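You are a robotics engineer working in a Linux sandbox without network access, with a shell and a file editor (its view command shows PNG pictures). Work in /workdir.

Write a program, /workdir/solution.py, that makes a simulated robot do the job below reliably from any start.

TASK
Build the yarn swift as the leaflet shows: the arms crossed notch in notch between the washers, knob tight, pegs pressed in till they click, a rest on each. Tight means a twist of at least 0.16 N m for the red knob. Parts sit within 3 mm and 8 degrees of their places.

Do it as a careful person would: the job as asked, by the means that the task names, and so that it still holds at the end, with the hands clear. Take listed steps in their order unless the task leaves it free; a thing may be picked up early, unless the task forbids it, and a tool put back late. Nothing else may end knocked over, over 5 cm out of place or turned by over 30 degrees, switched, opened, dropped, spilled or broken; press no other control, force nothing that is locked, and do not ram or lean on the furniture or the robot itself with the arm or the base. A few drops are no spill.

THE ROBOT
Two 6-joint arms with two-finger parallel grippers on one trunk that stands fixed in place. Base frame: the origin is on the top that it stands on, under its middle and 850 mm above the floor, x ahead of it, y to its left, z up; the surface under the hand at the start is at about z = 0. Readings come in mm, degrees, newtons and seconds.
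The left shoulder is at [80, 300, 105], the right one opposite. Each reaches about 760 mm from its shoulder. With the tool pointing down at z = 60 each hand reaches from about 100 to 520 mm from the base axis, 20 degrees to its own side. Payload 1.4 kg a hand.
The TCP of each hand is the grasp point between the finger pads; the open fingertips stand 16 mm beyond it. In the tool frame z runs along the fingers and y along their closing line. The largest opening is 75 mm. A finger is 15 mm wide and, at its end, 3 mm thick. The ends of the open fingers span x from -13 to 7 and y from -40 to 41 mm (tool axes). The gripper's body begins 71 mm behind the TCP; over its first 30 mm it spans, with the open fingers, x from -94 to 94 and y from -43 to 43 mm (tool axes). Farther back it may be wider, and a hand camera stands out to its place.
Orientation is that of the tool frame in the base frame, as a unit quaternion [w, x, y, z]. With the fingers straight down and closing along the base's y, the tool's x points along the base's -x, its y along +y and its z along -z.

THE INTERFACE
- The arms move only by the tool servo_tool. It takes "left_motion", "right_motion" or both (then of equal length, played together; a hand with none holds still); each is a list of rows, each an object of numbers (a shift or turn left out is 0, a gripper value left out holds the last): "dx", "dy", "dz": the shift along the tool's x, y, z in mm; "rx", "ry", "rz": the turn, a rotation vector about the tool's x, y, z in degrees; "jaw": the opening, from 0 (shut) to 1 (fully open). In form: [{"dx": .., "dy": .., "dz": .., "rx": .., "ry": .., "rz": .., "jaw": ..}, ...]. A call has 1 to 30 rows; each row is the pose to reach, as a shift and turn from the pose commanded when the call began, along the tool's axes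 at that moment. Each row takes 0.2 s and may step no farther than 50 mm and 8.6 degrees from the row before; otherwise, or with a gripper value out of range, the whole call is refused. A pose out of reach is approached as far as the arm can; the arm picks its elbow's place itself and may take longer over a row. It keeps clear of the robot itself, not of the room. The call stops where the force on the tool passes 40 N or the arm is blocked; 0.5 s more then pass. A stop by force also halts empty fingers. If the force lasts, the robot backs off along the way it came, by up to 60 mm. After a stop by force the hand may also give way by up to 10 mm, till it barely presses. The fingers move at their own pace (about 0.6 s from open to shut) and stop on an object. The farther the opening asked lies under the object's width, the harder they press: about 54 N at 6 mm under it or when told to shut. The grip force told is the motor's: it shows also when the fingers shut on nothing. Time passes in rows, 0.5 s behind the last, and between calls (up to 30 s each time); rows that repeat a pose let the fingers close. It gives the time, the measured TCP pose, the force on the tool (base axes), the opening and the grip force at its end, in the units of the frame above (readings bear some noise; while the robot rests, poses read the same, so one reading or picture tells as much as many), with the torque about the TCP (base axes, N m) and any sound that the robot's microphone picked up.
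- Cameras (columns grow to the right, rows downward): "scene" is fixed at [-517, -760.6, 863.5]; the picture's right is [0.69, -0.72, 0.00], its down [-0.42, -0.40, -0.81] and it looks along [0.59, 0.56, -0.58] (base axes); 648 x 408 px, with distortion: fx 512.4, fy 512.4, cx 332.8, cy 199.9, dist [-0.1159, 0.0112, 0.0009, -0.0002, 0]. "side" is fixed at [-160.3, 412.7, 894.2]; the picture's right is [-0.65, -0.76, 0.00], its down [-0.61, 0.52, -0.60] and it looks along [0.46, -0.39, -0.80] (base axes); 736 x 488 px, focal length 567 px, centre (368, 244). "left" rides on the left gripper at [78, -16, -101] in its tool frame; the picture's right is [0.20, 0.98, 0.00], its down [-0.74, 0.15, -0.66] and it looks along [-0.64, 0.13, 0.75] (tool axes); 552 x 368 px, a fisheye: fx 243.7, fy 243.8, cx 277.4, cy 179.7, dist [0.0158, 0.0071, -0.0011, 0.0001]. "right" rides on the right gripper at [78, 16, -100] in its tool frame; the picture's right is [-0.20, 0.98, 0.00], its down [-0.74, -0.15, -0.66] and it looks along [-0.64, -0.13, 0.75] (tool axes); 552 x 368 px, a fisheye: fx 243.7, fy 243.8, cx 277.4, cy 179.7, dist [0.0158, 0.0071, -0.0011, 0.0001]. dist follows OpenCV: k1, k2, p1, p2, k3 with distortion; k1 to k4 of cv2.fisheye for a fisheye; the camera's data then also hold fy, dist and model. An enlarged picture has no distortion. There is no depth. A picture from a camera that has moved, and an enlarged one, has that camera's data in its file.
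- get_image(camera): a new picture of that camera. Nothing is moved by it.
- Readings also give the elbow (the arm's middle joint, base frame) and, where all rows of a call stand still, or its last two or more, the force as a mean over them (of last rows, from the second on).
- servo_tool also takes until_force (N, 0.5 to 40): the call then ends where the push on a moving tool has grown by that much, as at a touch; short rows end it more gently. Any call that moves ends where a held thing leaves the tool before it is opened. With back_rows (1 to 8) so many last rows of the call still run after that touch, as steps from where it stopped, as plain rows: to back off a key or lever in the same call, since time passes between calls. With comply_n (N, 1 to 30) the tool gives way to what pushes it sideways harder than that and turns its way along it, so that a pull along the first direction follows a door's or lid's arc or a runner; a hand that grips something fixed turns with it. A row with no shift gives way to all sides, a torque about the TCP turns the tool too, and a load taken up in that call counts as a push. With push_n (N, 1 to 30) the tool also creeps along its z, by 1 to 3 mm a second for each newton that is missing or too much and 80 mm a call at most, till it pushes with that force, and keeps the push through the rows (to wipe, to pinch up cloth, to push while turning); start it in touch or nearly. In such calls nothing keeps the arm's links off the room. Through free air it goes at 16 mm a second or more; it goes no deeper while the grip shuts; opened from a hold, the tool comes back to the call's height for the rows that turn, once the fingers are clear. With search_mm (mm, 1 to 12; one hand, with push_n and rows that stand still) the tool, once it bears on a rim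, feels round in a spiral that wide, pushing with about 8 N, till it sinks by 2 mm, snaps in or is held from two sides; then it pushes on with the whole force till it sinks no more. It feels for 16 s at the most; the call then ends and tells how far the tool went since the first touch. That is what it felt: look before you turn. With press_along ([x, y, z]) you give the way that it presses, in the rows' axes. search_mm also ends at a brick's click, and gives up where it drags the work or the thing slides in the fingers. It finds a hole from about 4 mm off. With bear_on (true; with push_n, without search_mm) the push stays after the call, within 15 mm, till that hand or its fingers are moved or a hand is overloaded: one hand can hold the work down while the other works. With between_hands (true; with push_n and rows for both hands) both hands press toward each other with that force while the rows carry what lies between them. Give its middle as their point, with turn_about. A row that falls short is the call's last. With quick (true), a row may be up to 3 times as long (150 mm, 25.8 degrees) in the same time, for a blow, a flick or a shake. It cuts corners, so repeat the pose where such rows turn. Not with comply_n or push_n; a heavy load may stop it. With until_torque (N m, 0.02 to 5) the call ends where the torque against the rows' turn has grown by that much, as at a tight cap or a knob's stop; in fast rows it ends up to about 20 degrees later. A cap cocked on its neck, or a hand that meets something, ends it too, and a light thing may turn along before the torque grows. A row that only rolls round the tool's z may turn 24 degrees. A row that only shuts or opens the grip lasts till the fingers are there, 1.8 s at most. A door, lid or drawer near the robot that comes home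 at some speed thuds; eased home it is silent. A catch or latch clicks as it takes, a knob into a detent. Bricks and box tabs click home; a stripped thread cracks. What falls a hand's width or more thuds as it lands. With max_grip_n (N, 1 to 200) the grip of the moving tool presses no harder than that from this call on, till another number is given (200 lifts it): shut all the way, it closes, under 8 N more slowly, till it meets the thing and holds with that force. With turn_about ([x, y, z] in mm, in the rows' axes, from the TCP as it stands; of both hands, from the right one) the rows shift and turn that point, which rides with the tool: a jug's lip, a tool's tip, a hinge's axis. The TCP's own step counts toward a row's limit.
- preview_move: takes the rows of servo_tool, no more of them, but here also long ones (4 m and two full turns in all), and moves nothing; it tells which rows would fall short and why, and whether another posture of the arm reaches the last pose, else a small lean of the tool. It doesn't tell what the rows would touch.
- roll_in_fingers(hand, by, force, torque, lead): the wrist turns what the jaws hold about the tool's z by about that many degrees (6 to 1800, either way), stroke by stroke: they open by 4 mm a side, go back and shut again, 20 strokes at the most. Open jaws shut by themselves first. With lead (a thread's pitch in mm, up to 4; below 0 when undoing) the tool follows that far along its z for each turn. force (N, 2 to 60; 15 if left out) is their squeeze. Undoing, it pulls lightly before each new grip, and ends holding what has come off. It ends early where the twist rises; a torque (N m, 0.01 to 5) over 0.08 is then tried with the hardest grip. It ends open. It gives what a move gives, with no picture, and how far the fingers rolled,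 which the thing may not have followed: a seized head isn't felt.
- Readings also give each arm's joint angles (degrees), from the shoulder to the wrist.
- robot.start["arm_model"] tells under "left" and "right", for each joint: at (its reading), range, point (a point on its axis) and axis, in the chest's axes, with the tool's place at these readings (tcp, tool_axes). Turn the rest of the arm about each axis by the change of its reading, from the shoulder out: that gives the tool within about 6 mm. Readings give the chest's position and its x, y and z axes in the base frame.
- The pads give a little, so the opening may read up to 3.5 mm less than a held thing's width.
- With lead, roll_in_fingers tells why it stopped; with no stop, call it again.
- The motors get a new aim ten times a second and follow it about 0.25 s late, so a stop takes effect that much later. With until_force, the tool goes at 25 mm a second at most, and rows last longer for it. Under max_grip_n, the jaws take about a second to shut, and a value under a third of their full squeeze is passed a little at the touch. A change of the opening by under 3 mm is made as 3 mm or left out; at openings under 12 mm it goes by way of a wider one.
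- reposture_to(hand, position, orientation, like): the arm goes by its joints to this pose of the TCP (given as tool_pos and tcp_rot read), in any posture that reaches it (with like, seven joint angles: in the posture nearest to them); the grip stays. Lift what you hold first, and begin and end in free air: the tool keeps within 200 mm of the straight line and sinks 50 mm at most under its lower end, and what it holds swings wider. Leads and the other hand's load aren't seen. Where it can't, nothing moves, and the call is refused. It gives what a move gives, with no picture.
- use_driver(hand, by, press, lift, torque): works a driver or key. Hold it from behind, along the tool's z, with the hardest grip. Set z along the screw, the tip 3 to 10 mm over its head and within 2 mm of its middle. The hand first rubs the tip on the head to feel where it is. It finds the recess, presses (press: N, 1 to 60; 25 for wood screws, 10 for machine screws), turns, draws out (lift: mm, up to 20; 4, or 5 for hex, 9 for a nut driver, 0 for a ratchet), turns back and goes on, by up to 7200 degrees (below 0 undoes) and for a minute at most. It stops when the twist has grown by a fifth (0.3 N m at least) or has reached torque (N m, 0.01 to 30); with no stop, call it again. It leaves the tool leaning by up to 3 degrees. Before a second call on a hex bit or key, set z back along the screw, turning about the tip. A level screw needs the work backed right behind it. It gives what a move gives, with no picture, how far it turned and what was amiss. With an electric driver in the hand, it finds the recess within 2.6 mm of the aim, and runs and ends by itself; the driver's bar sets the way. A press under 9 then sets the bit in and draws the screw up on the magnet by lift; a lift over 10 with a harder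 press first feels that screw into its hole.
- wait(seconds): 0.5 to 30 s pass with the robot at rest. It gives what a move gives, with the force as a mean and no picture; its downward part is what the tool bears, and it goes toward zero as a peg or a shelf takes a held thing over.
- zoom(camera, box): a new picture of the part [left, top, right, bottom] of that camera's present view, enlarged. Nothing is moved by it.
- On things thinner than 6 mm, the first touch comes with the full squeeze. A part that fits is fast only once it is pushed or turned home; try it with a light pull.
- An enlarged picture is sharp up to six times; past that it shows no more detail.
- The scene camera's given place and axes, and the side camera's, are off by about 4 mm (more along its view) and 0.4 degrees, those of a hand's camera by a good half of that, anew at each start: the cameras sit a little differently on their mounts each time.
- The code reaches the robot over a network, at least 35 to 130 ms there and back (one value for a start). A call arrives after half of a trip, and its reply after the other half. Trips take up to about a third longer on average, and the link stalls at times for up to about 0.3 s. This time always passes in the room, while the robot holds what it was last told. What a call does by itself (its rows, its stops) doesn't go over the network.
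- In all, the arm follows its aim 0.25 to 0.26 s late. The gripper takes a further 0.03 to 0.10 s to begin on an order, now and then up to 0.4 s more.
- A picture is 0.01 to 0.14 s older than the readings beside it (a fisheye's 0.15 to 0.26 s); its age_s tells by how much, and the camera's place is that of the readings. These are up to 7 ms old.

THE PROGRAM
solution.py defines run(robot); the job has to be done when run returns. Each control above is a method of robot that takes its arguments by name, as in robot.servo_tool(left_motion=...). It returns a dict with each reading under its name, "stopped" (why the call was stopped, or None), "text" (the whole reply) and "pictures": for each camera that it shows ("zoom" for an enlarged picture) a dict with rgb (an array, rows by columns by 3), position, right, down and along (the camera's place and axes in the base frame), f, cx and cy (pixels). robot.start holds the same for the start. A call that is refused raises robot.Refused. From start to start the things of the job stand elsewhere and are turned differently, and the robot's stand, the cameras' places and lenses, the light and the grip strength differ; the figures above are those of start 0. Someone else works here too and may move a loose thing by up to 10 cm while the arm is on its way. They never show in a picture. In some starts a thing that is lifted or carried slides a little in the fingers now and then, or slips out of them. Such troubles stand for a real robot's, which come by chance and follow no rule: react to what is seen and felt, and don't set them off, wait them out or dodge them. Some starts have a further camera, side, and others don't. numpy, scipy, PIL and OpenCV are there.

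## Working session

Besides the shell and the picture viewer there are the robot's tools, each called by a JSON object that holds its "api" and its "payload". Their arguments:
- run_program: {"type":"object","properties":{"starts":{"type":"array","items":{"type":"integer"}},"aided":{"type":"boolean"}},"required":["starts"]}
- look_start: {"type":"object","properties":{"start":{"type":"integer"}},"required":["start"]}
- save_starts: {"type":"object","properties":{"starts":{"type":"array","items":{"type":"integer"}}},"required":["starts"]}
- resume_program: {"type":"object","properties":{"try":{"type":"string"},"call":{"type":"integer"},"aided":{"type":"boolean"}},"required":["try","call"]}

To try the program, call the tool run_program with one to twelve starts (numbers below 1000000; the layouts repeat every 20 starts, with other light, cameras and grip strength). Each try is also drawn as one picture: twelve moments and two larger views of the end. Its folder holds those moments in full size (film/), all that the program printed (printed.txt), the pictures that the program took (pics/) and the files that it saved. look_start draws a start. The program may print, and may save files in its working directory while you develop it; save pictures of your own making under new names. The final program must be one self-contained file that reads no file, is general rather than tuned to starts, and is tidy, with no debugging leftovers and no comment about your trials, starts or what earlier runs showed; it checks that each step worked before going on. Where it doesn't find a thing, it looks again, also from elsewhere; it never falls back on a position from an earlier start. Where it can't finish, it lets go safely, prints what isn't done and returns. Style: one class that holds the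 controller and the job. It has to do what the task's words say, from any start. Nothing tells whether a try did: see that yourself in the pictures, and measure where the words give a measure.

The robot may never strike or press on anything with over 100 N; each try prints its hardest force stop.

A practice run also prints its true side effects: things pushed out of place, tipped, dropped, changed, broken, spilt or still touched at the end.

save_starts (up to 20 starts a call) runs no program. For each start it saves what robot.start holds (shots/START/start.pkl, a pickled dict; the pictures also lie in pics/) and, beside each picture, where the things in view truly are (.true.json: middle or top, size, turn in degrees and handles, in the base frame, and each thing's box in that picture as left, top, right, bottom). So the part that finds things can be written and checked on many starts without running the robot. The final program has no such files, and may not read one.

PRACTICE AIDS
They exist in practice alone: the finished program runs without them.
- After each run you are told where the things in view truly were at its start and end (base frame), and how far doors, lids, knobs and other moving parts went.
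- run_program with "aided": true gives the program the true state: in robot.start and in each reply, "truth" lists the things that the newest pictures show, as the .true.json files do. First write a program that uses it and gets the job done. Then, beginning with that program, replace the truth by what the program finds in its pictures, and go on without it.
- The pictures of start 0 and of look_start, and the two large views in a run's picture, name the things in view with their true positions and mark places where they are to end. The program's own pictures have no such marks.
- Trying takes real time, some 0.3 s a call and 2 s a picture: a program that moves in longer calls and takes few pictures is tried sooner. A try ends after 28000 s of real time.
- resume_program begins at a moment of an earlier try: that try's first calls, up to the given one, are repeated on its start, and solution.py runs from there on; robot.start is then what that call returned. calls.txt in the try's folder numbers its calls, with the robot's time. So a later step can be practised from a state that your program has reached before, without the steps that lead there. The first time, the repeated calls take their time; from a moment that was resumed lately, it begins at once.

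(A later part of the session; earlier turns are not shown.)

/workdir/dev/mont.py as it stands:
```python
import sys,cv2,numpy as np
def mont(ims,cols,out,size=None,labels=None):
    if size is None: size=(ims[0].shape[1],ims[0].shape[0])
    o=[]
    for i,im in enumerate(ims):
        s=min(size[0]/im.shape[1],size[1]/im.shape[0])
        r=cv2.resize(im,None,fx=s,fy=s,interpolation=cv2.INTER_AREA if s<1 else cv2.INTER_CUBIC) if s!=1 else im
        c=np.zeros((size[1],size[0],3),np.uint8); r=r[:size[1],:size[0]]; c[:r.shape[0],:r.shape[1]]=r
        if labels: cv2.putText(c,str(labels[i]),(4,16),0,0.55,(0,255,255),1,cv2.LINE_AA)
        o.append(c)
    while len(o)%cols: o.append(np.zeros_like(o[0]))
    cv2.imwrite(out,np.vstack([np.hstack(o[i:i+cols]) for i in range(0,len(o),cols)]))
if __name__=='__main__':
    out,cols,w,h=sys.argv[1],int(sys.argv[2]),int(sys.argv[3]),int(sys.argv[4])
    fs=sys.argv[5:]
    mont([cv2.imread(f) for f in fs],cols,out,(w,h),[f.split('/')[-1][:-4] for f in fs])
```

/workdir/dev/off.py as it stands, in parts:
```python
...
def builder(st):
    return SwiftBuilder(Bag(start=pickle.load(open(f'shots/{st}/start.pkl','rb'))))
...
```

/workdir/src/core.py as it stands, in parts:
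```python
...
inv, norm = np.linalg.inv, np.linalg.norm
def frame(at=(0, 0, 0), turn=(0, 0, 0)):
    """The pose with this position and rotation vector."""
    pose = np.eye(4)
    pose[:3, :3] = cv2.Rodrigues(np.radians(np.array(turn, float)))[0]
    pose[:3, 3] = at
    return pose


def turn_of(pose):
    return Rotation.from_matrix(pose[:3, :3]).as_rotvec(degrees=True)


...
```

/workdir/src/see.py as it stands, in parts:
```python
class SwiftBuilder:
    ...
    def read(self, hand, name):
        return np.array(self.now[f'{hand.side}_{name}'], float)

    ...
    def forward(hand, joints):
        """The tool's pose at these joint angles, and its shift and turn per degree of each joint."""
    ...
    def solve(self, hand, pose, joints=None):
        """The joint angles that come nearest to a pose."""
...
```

View /tmp/v/a.png

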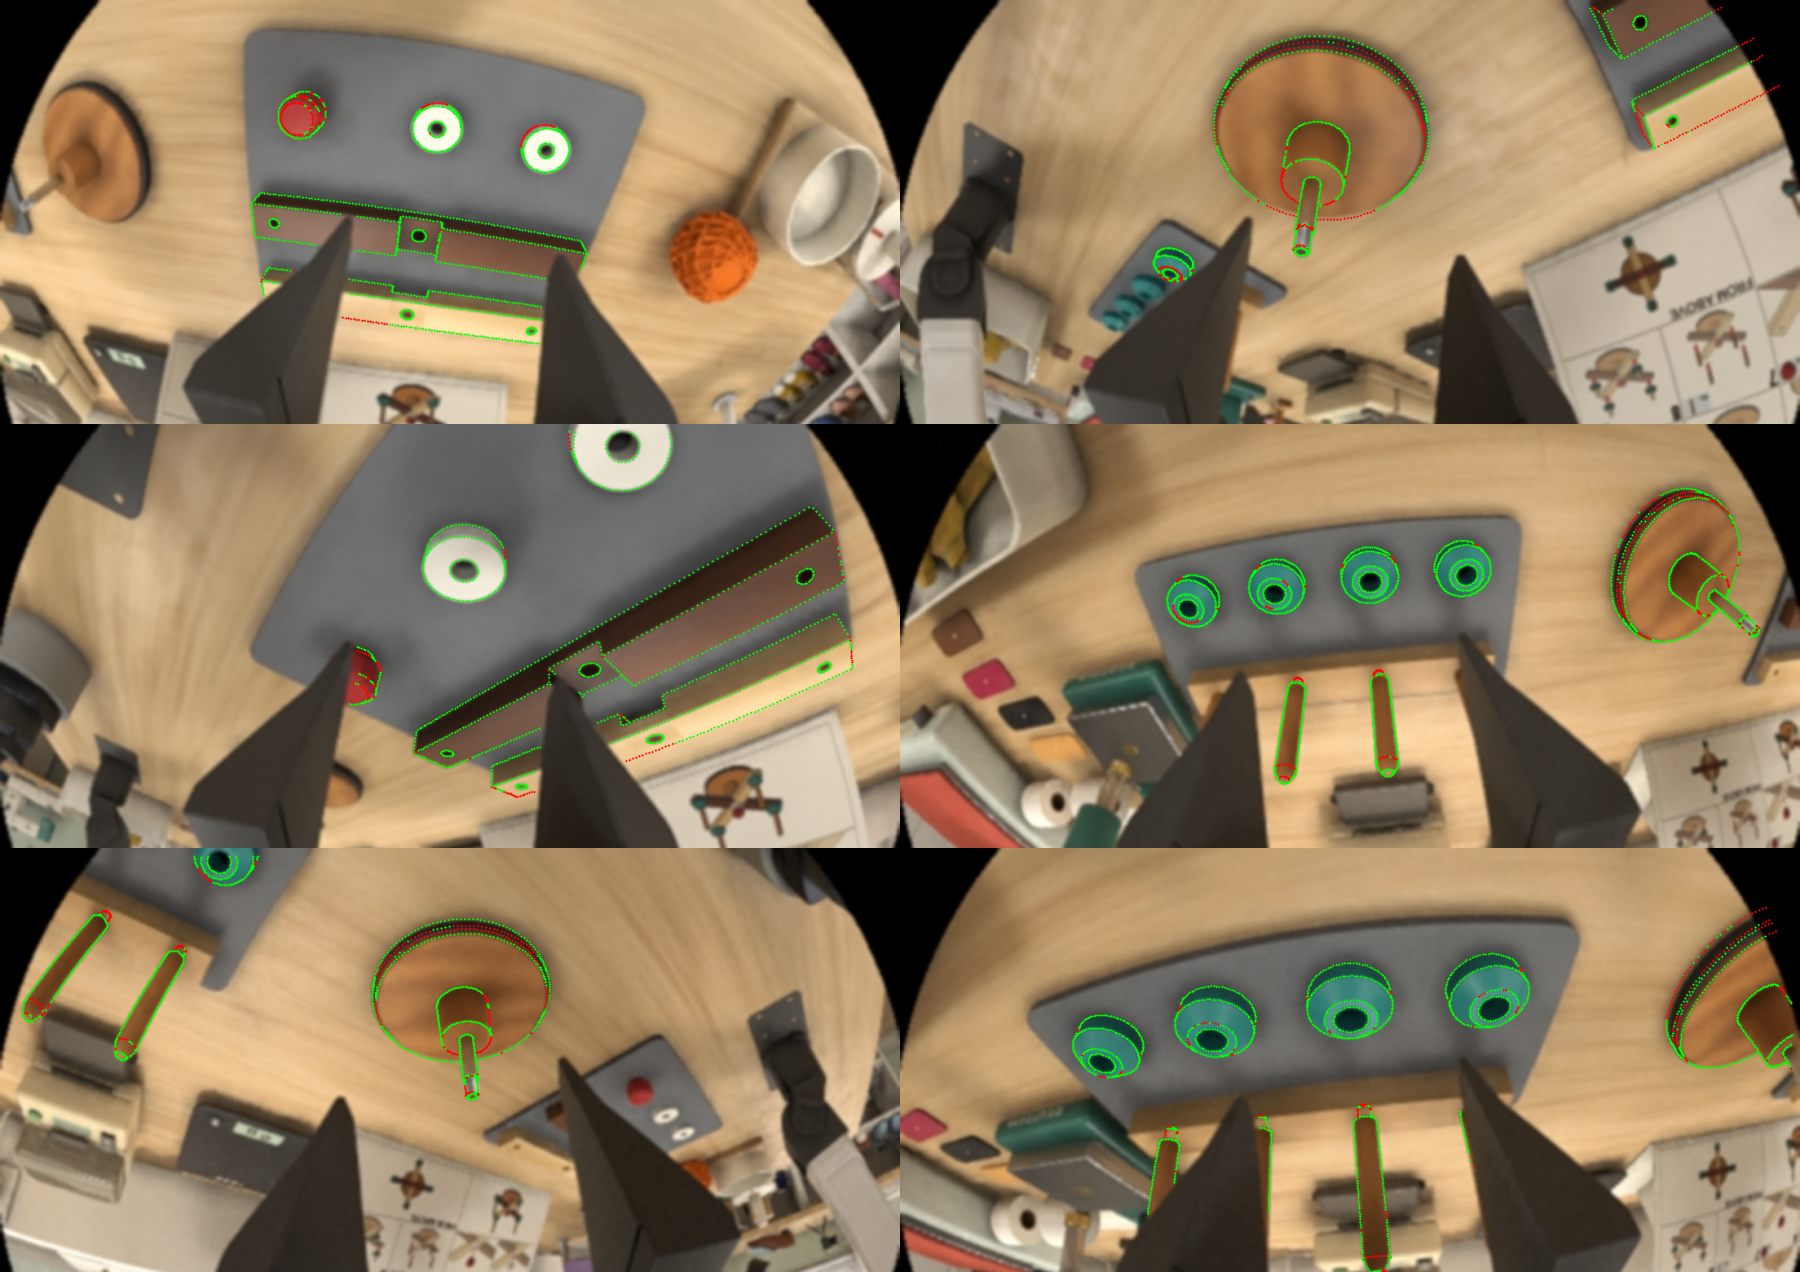

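```bash
cd /workdir; cat > /tmp/v/t2.py <<'EOF'
exec(open('/workdir/dev/off.py').read())
from scipy.optimize import minimize
D=pickle.load(open('/tmp/v/truefit.pkl','rb'))
print('min match',sorted([round(d['match'],2) for d in D])[:8])
G={}
for d in D: G.setdefault((d['st'],d['h']),[]).append(d)
b=builder(0)
tw=np.array([turn_of(b.forward(getattr(b,d['h']),d['q']+d['bias'])[0]@inv(b.forward(getattr(b,d['h']),d['q'])[0])) for d in D]); print('rot err max',np.abs(tw).max(0),'rms',np.sqrt((tw**2).mean(0)))
for d in G[(1,'left')]+G[(1,'right')]: print(d['tag'],d['q'],np.sqrt(np.diag(d['cov'])))
def nll(p,mode):
    p=np.exp(p); tot=0
    for k,L in G.items():
        h=getattr(b,k[1]); n=len(L); Q=np.array([d['q']-h.zero for d in L]); y=np.concatenate([d['bias'] for d in L])
        C=block_diag(*[d['cov']*p[-1]**2+np.diag(p[12:18]**2) for d in L])
        for j in range(6):
            K=p[j]**2+(np.outer(Q[:,j],Q[:,j])*(p[6+j]/100)**2 if mode==0 else (p[6+j]/100*57)**2*np.cos(np.radians(Q[:,j][:,None]-Q[:,j])) if mode==1 else (p[6+j]/100*28)**2*np.cos(2*np.radians(Q[:,j][:,None]-Q[:,j])))
            C[j::6,j::6]+=K
        tot+=.5*y@np.linalg.solve(C,y)+.5*np.linalg.slogdet(C)[1]
    return tot
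for mode in(0,1,2):
    r=minimize(nll,np.log(np.r_[[1]*6,[2]*6,[.2]*6,1]),args=(mode,),method='L-BFGS-B',options=dict(maxiter=40)); p=np.exp(r.x)
    print(mode,r.fun,'\n b',p[:6],'\n g%',p[6:12],'\n n',p[12:])
for tag in('A','B','S','S2','W','D','P','R'):
  for h in('left','right'):
    X=np.array([d['bias'] for d in D if d['tag']==tag and d['h']==h])
    if len(X): print(h,tag,X.mean(0),X.std(0))
EOF
python3 /tmp/v/t2.py
```

```text
min match [np.float64(0.42), np.float64(0.5), np.float64(0.56), np.float64(0.57), np.float64(0.58), np.float64(0.6), np.float64(0.61), np.float64(0.63)]
rot err max [3.99 4.63 4.81] rms [1.54 1.91 1.98]
A [  0.41 -11.43 104.94  85.82  89.68   0.65] [0.31 0.31 0.31 0.22 0.2  0.37]
B [46.24 -1.28 96.67 85.2  89.61 -0.8 ] [0.17 0.25 0.28 0.19 0.13 0.19]
S [54.    8.65 89.8  62.68 89.93 -0.76] [0.17 0.27 0.38 0.29 0.21 0.2 ]
S2 [ 53.51  16.94  79.18  65.17  72.9  -43.01] [0.15 0.26 0.4  0.3  0.19 0.22]
W [  3.71 -22.9  134.33  57.74  74.12 -54.48] [0.2  0.18 0.16 0.16 0.17 0.26]
D [  5.49   3.73 108.32  64.54  65.93 -82.67] [0.14 0.22 0.23 0.2  0.18 0.21]
A [  0.57 -11.03 104.57  86.03  89.62   0.72] [0.15 0.29 0.24 0.16 0.09 0.2 ]
B [45.76 -1.43 96.54 85.8  89.36 -1.04] [0.18 0.19 0.21 0.15 0.13 0.2 ]
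S [50.56 22.78 71.57 81.37 89.54 -0.34] [0.14 0.25 0.35 0.24 0.15 0.17]
S2 [ 50.62 -11.75 101.43  71.17  89.53  -0.31] [0.26 0.26 0.28 0.18 0.25 0.25]
P [  2.63 -11.44 105.88  66.82  90.45   1.58] [0.14 0.28 0.23 0.15 0.14 0.15]
R [  2.98 -28.01 134.81  52.91  90.63   2.67] [0.14 0.23 0.18 0.15 0.13 0.18]
0 9.991920833377172 
 b [0.74 0.22 0.2  1.15 1.17 1.86] 
 g% [0.63 4.23 1.83 1.15 0.65 0.46] 
 n [0.02 0.06 0.2  0.21 0.46 0.1  3.16]
1 35.48091902283839 
 b [0.75 1.13 0.04 0.13 0.97 1.81] 
 g% [0.74 2.51 1.17 2.03 1.15 0.47] 
 n [0.01 0.02 0.07 0.35 0.43 0.13 3.05]
2 31.232939172645573 
 b [0.82 1.27 0.43 0.99 1.15 1.81] 
 g% [0.88 2.99 1.81 1.96 0.56 0.71] 
 n [0.01 0.   0.   0.31 0.42 0.15 3.03]
left A [ 0.31  0.23 -0.13  0.08  0.61  0.14] [0.3  1.75 1.06 1.37 0.8  1.4 ]
right A [ 0.24 -1.4   0.59 -0.92 -0.09 -1.23] [0.82 0.95 0.56 0.57 1.   1.51]
left B [-0.04  0.14  0.19  0.18  1.28  0.1 ] [1.43 1.37 1.02 1.82 0.88 2.33]
right B [ 1.22 -0.96  0.46 -0.94  0.52 -0.04] [0.77 0.69 0.63 0.76 0.97 1.89]
left S [ 0.05  0.65 -0.4   0.91  1.29 -0.28] [1.42 1.18 1.03 1.98 1.21 2.52]
right S [ 1.11  0.   -0.16 -0.58  1.27 -0.15] [0.86 0.8  1.03 1.   1.31 2.1 ]
left S2 [ 0.41  0.61 -0.43  0.84  1.85  0.31] [1.3  1.31 1.49 2.78 1.06 2.25]
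right S2 [ 1.33 -1.11  0.5  -0.65  0.89 -0.41] [0.86 0.74 0.54 0.7  0.92 2.11]
left W [ 0.44  0.53 -0.08  0.11  0.92  0.46] [0.55 2.34 1.03 1.03 0.83 1.42]
left D [-0.03  0.59 -0.41  0.27  0.77  0.46] [0.51 2.46 2.06 2.42 0.99 1.68]
right P [ 0.69 -1.83  1.11 -0.89  0.4  -0.9 ] [0.62 0.83 0.53 0.62 1.03 1.62]
right R [ 0.54 -1.63  0.6  -0.14  0.3  -0.8 ] [0.84 1.03 0.37 0.3  1.12 1.53]
```

```bash
cd /workdir; cat > /tmp/v/t3.py <<'EOF'
exec(open('/workdir/dev/off.py').read())
from scipy.optimize import least_squares
D=pickle.load(open('/tmp/v/truefit.pkl','rb'))
G={}
for d in D: G.setdefault((d['st'],d['h']),[]).append(d)
b=builder(0)
for mode in ('G','G+rot','G+tool'):
  R=[];print(mode)
  for k,L in G.items():
    h=getattr(b,k[1]); L=[d for d in L if d['match']>.55]
    def f(x):
        o=[]
        for d in L:
            T=b.forward(h,d['q']+d['bias'])[0]; M=frame(x[6:9],x[9:12] if mode=='G+rot' else (0,0,0))@b.forward(h,d['q']+x[:6])[0]@frame(x[9:12] if mode=='G+tool' else (0,0,0))
            o+=[T[:3,3]-M[:3,3],3*turn_of(T@inv(M))]
        return np.concatenate(o+[x[:6]/3,x[6:9]/30,x[9:]/3])
    r=least_squares(f,np.zeros(12)); res=r.fun[:-12].reshape(-1,6)/[1,1,1,3,3,3]; R.append(res)
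    if mode=='G': 
        e0=(frame(r.x[6:9])@b.forward(h,h.zero+r.x[:6])[0])[:3,3]-b.forward(h,h.zero)[0][:3,3]
        print(k,r.x[:9],'at start',e0,'rms',res.std(0))
  print(np.vstack(R).std(0))
  if mode=='G':
    for s in(0,1): print(np.mean([r for r in R[s::2] if len(r)==6],0))
EOF
python3 /tmp/v/t3.py
```

```text
G
(0, 'left') [ 0.07  0.35 -1.06  0.21  0.48  0.77 -3.87  0.07 -3.36] at start [-0.51  0.4  -1.32] rms [0.51 0.82 0.84 0.52 0.3  0.24]
(0, 'right') [ 0.12 -0.26 -0.53 -1.48  0.15  0.97 -9.62 -0.2  -0.89] at start [-1.49  0.91  1.42] rms [0.79 0.69 0.81 0.61 0.23 0.14]
(1, 'left') [ 0.45 -0.18  0.14  2.67  1.72  2.41 11.48  0.98 -3.14] at start [-0.18  1.7  -0.36] rms [0.68 1.07 0.9  0.47 0.28 0.2 ]
(1, 'right') [-0.06 -0.03 -0.73  1.18  0.    0.22  1.6   0.46 -3.02] at start [-0.57  0.26  0.73] rms [1.23 0.79 0.86 0.3  0.24 0.15]
(2, 'left') [ 0.07 -0.19  0.31  0.48  0.48 -1.19  3.52  0.06 -1.46] at start [ 0.26  2.01 -1.14] rms [0.51 1.02 0.94 0.32 0.22 0.16]
(2, 'right') [-0.02 -0.54 -0.06  0.08  0.65 -1.75 -0.63  2.91 -0.9 ] at start [-0.9  -0.47  2.36] rms [1.19 1.03 1.   0.23 0.14 0.16]
(3, 'left') [ 0.07  0.03 -0.66  2.44  0.43 -1.09  7.52 -0.36 -3.77] at start [-0.06  1.41  0.46] rms [0.63 0.8  0.32 0.43 0.29 0.23]
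(3, 'right') [ 0.   -0.82  0.32 -0.35  0.39 -1.99 -1.24  2.74 -1.51] at start [-1.27  0.09  1.6 ] rms [1.17 0.84 1.   0.23 0.35 0.15]
(4, 'left') [ 0.75  0.16  0.04  2.7   1.67  0.49 11.65  0.1  -0.74] at start [0.25 0.43 0.65] rms [0.6  0.91 0.72 0.38 0.27 0.21]
(4, 'right') [-0.05  0.08 -1.28 -0.66 -1.5   1.52 -8.21 -3.89 -4.15] at start [-0.59  1.4  -0.25] rms [1.76 1.09 1.22 0.34 0.27 0.37]
(5, 'left') [ 0.2  -0.22  0.18  4.25  0.26 -2.48 17.98 -1.11 -5.74] at start [-0.44  0.62 -1.23] rms [0.61 1.05 2.23 0.61 0.89 0.22]
(5, 'right') [ 0.21 -0.08  0.18 -2.29 -0.01 -1.21 -9.72  0.77  2.08] at start [-0.84  1.2   0.19] rms [0.71 0.4  1.07 0.84 0.35 0.3 ]
(6, 'left') [  0.63  -0.13  -0.69  -2.23   2.9    0.88 -12.18  -1.82  -2.98] at start [-0.03  1.96 -1.09] rms [0.85 0.76 0.64 0.43 0.24 0.17]
(6, 'right') [ 0.83 -0.93  0.83 -1.39  1.6   1.34 -3.68  1.04  2.08] at start [-1.37  2.36  3.17] rms [0.93 0.61 0.16 0.69 0.36 0.14]
(7, 'left') [ 0.24 -0.03  0.05  0.21  1.37  1.91  0.16 -0.15 -1.45] at start [-0.85  0.94 -1.3 ] rms [0.87 0.98 0.86 0.5  0.25 0.24]
(7, 'right') [ 0.36 -0.24  0.14  0.11  1.48 -3.24  0.56  3.66 -0.15] at start [-0.42 -1.02  0.81] rms [1.4  1.09 0.96 0.39 0.28 0.17]
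(8, 'left') [ 0.18  0.01 -0.5   1.84  0.53  1.2   5.52  0.93 -3.88] at start [-0.16  0.54 -0.65] rms [0.74 0.87 0.69 0.46 0.24 0.2 ]
(8, 'right') [ 0.84 -0.46 -0.21 -1.31  1.79 -3.92 -6.74  3.21  0.38] at start [-0.48  0.13  2.84] rms [0.81 1.08 0.37 0.53 0.25 0.22]
(9, 'left') [  0.23   0.07  -1.28  -1.74   0.56   0.55 -12.06  -0.77  -3.22] at start [ 0.33 -1.11 -0.02] rms [0.8  0.93 0.45 0.6  0.39 0.3 ]
(9, 'right') [ 0.18 -0.84  0.08 -1.5  -0.47 -3.75 -6.58  2.16 -0.12] at start [-0.85  1.8   3.19] rms [0.44 0.5  0.13 0.19 0.37 0.11]
[0.93 0.89 0.91 0.49 0.34 0.22]
[[ 0.84 -1.02  0.58 -0.45 -0.49 -0.22]
 [-0.16  0.34 -0.37 -0.04 -0.24  0.08]
 [ 0.01  1.3  -0.39  0.7   0.02 -0.04]
 [-0.82 -0.54 -0.94  0.66 -0.39  0.14]
 [-0.55 -0.79  0.19 -0.2  -0.09 -0.05]
 [ 0.69  0.72  0.93 -0.22 -0.4   0.45]]
[[ 1.65  0.05  0.62  0.53 -0.4   0.08]
 [-0.08  0.21  0.28  0.07 -0.2  -0.18]
 [ 1.22  0.61 -1.21 -0.89 -0.31 -0.24]
 [-0.85 -1.6   0.13 -0.11 -0.13  0.19]
 [-0.89  0.73  0.26  0.15 -0.33  0.21]
 [-1.05 -0.01 -0.09  0.24  0.12 -0.01]]
G+rot
[0.86 0.89 0.78 0.3  0.31 0.21]
G+tool
[0.68 0.76 0.81 0.49 0.34 0.22]
```

```bash
cd /workdir
ls runs/00[3-8]_start0/pics/*zoom.png | tr '\n' ' '; python3 dev/mont.py /tmp/v/a.png 4 420 420 $(ls runs/008_start0/pics/*zoom.png | head -4) runs/009_start0/pics/{029,030}_zoom.png runs/010_start0/pics/{093,143}_zoom.png runs/016_start0/pics/{336,344,364,434}_zoom.png
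```

```text
runs/003_start0/pics/028_zoom.png runs/003_start0/pics/029_zoom.png runs/003_start0/pics/030_zoom.png runs/003_start0/pics/032_zoom.png runs/003_start0/pics/040_zoom.png runs/003_start0/pics/043_zoom.png runs/003_start0/pics/062_zoom.png runs/003_start0/pics/068_zoom.png runs/003_start0/pics/071_zoom.png runs/004_start0/pics/004_zoom.png runs/004_start0/pics/008_zoom.png runs/004_start0/pics/011_zoom.png runs/004_start0/pics/014_zoom.png runs/004_start0/pics/018_zoom.png runs/004_start0/pics/024_zoom.png runs/004_start0/pics/027_zoom.png runs/004_start0/pics/032_zoom.png runs/004_start0/pics/035_zoom.png runs/004_start0/pics/037_zoom.png runs/007_start0/pics/003_zoom.png runs/007_start0/pics/005_zoom.png runs/007_start0/pics/008_zoom.png runs/007_start0/pics/009_zoom.png runs/007_start0/pics/016_zoom.png runs/007_start0/pics/017_zoom.png runs/008_start0/pics/008_zoom.png runs/008_start0/pics/010_zoom.png runs/008_start0/pics/014_zoom.png runs/008_start0/pics/016_zoom.png runs/008_start0/pics/019_zoom.png runs/008_start0/pics/021_zoom.png runs/008_start0/pics/024_zoom.png runs/008_start0/pics/026_zoom.png runs/008_start0/pics/027_zoom.png runs/008_start0/pics/031_zoom.png 
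```

View /tmp/v/a.png

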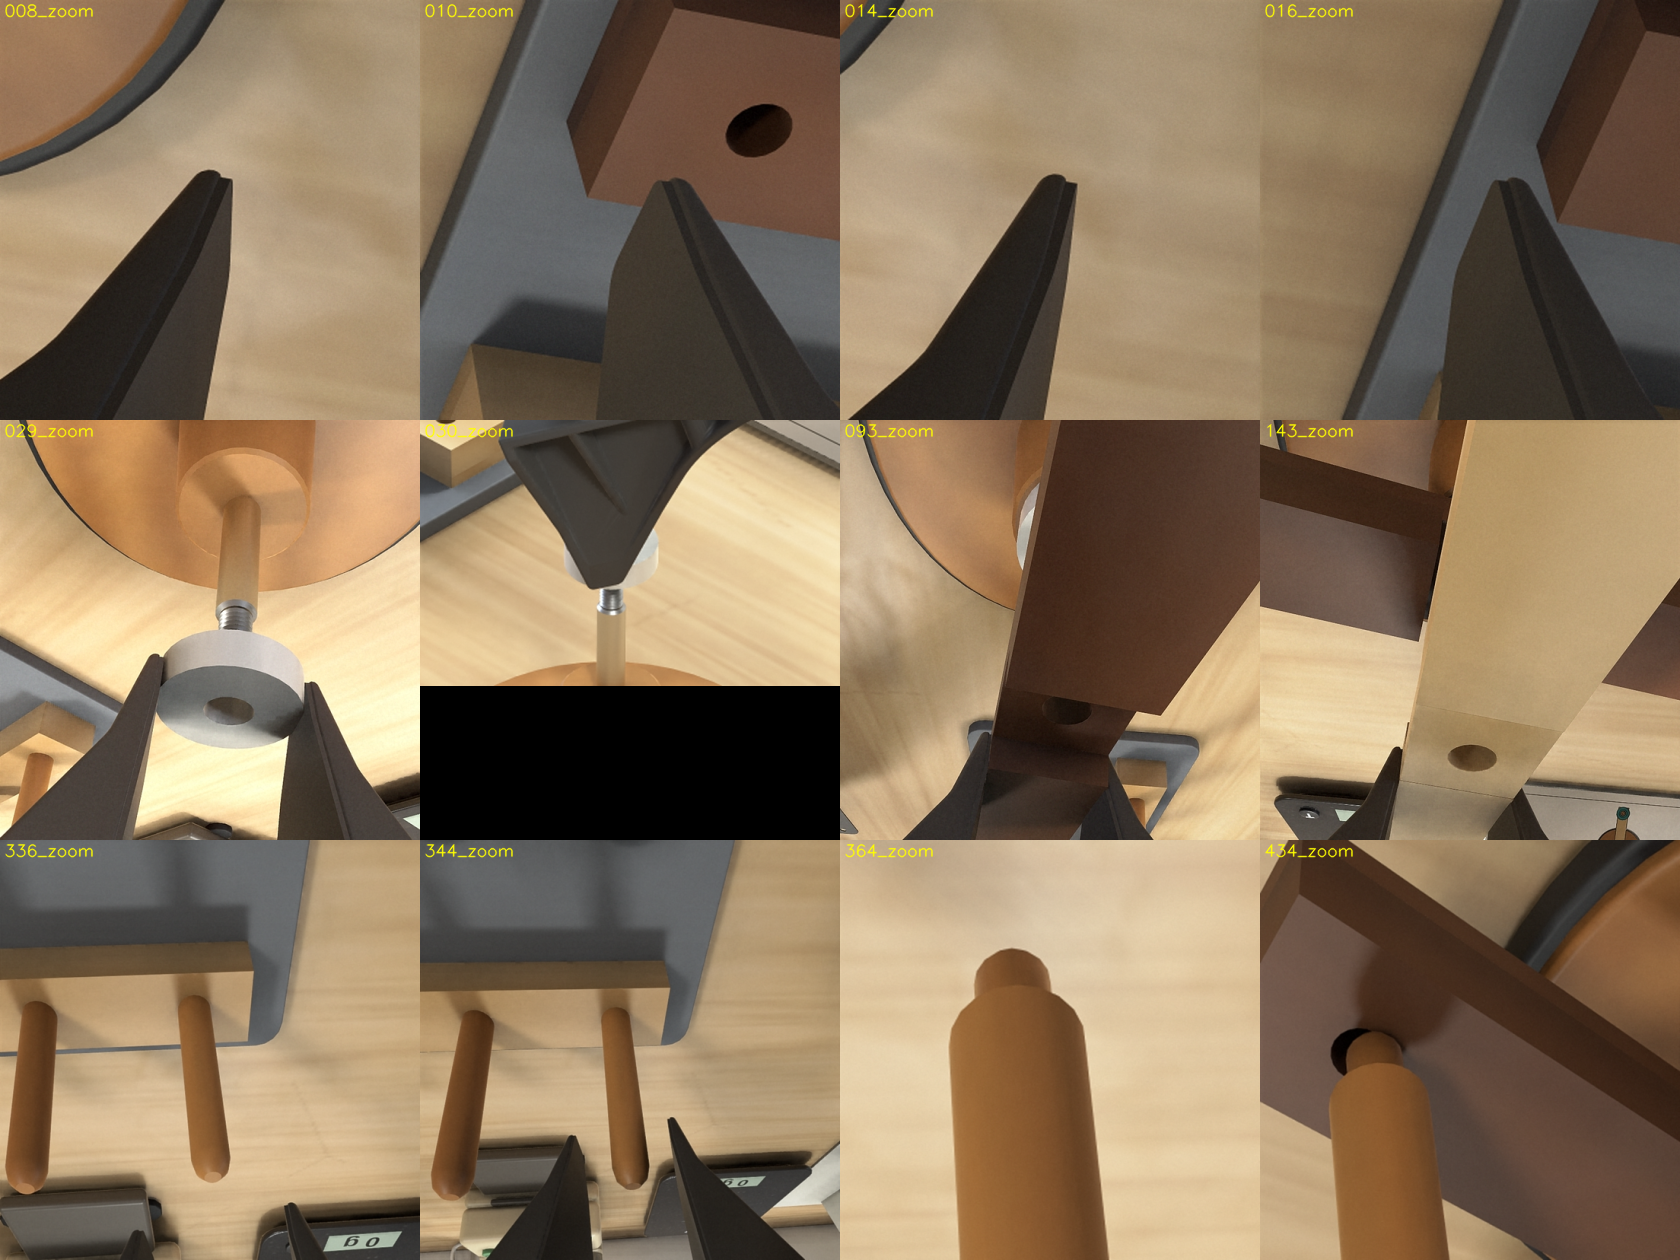

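```bash
cd /workdir; python3 dev/mont.py /tmp/v/a.png 4 450 400 runs/004_start0/pics/{004,008,011,014,018,024}_zoom.png runs/003_start0/pics/{028,029}_zoom.png
```

```text
(no output)
```

View /tmp/v/a.png

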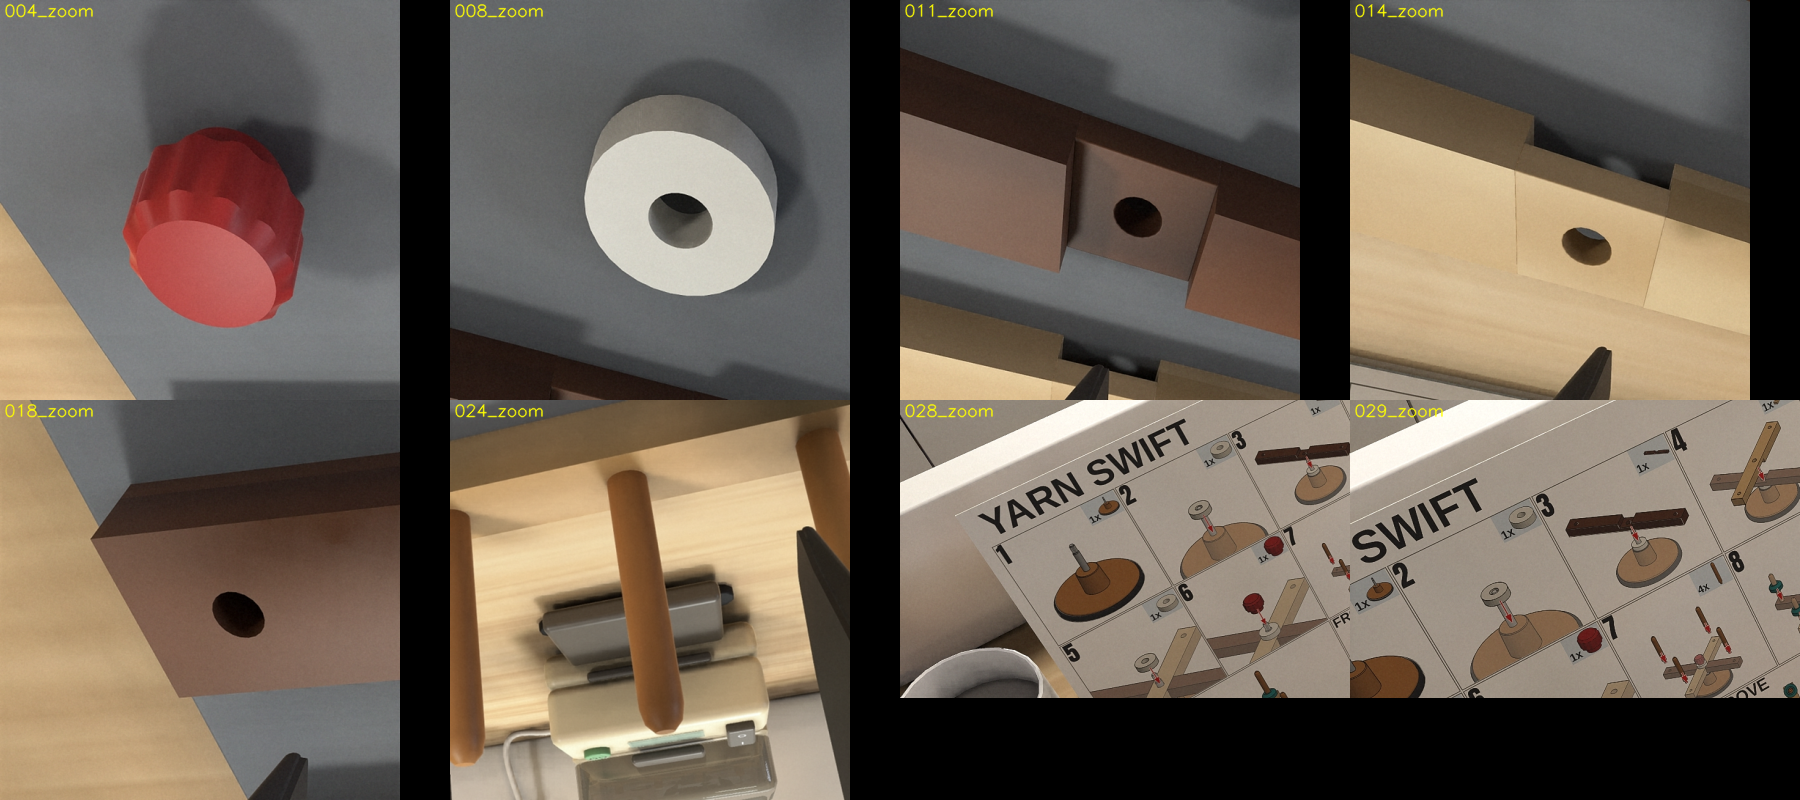

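```bash
cd /workdir; python3 dev/mont.py /tmp/v/a.png 3 600 480 runs/004_start0/pics/{032,035,037}_zoom.png runs/003_start0/pics/{030,032,040}_zoom.png
```

```text
(no output)
```

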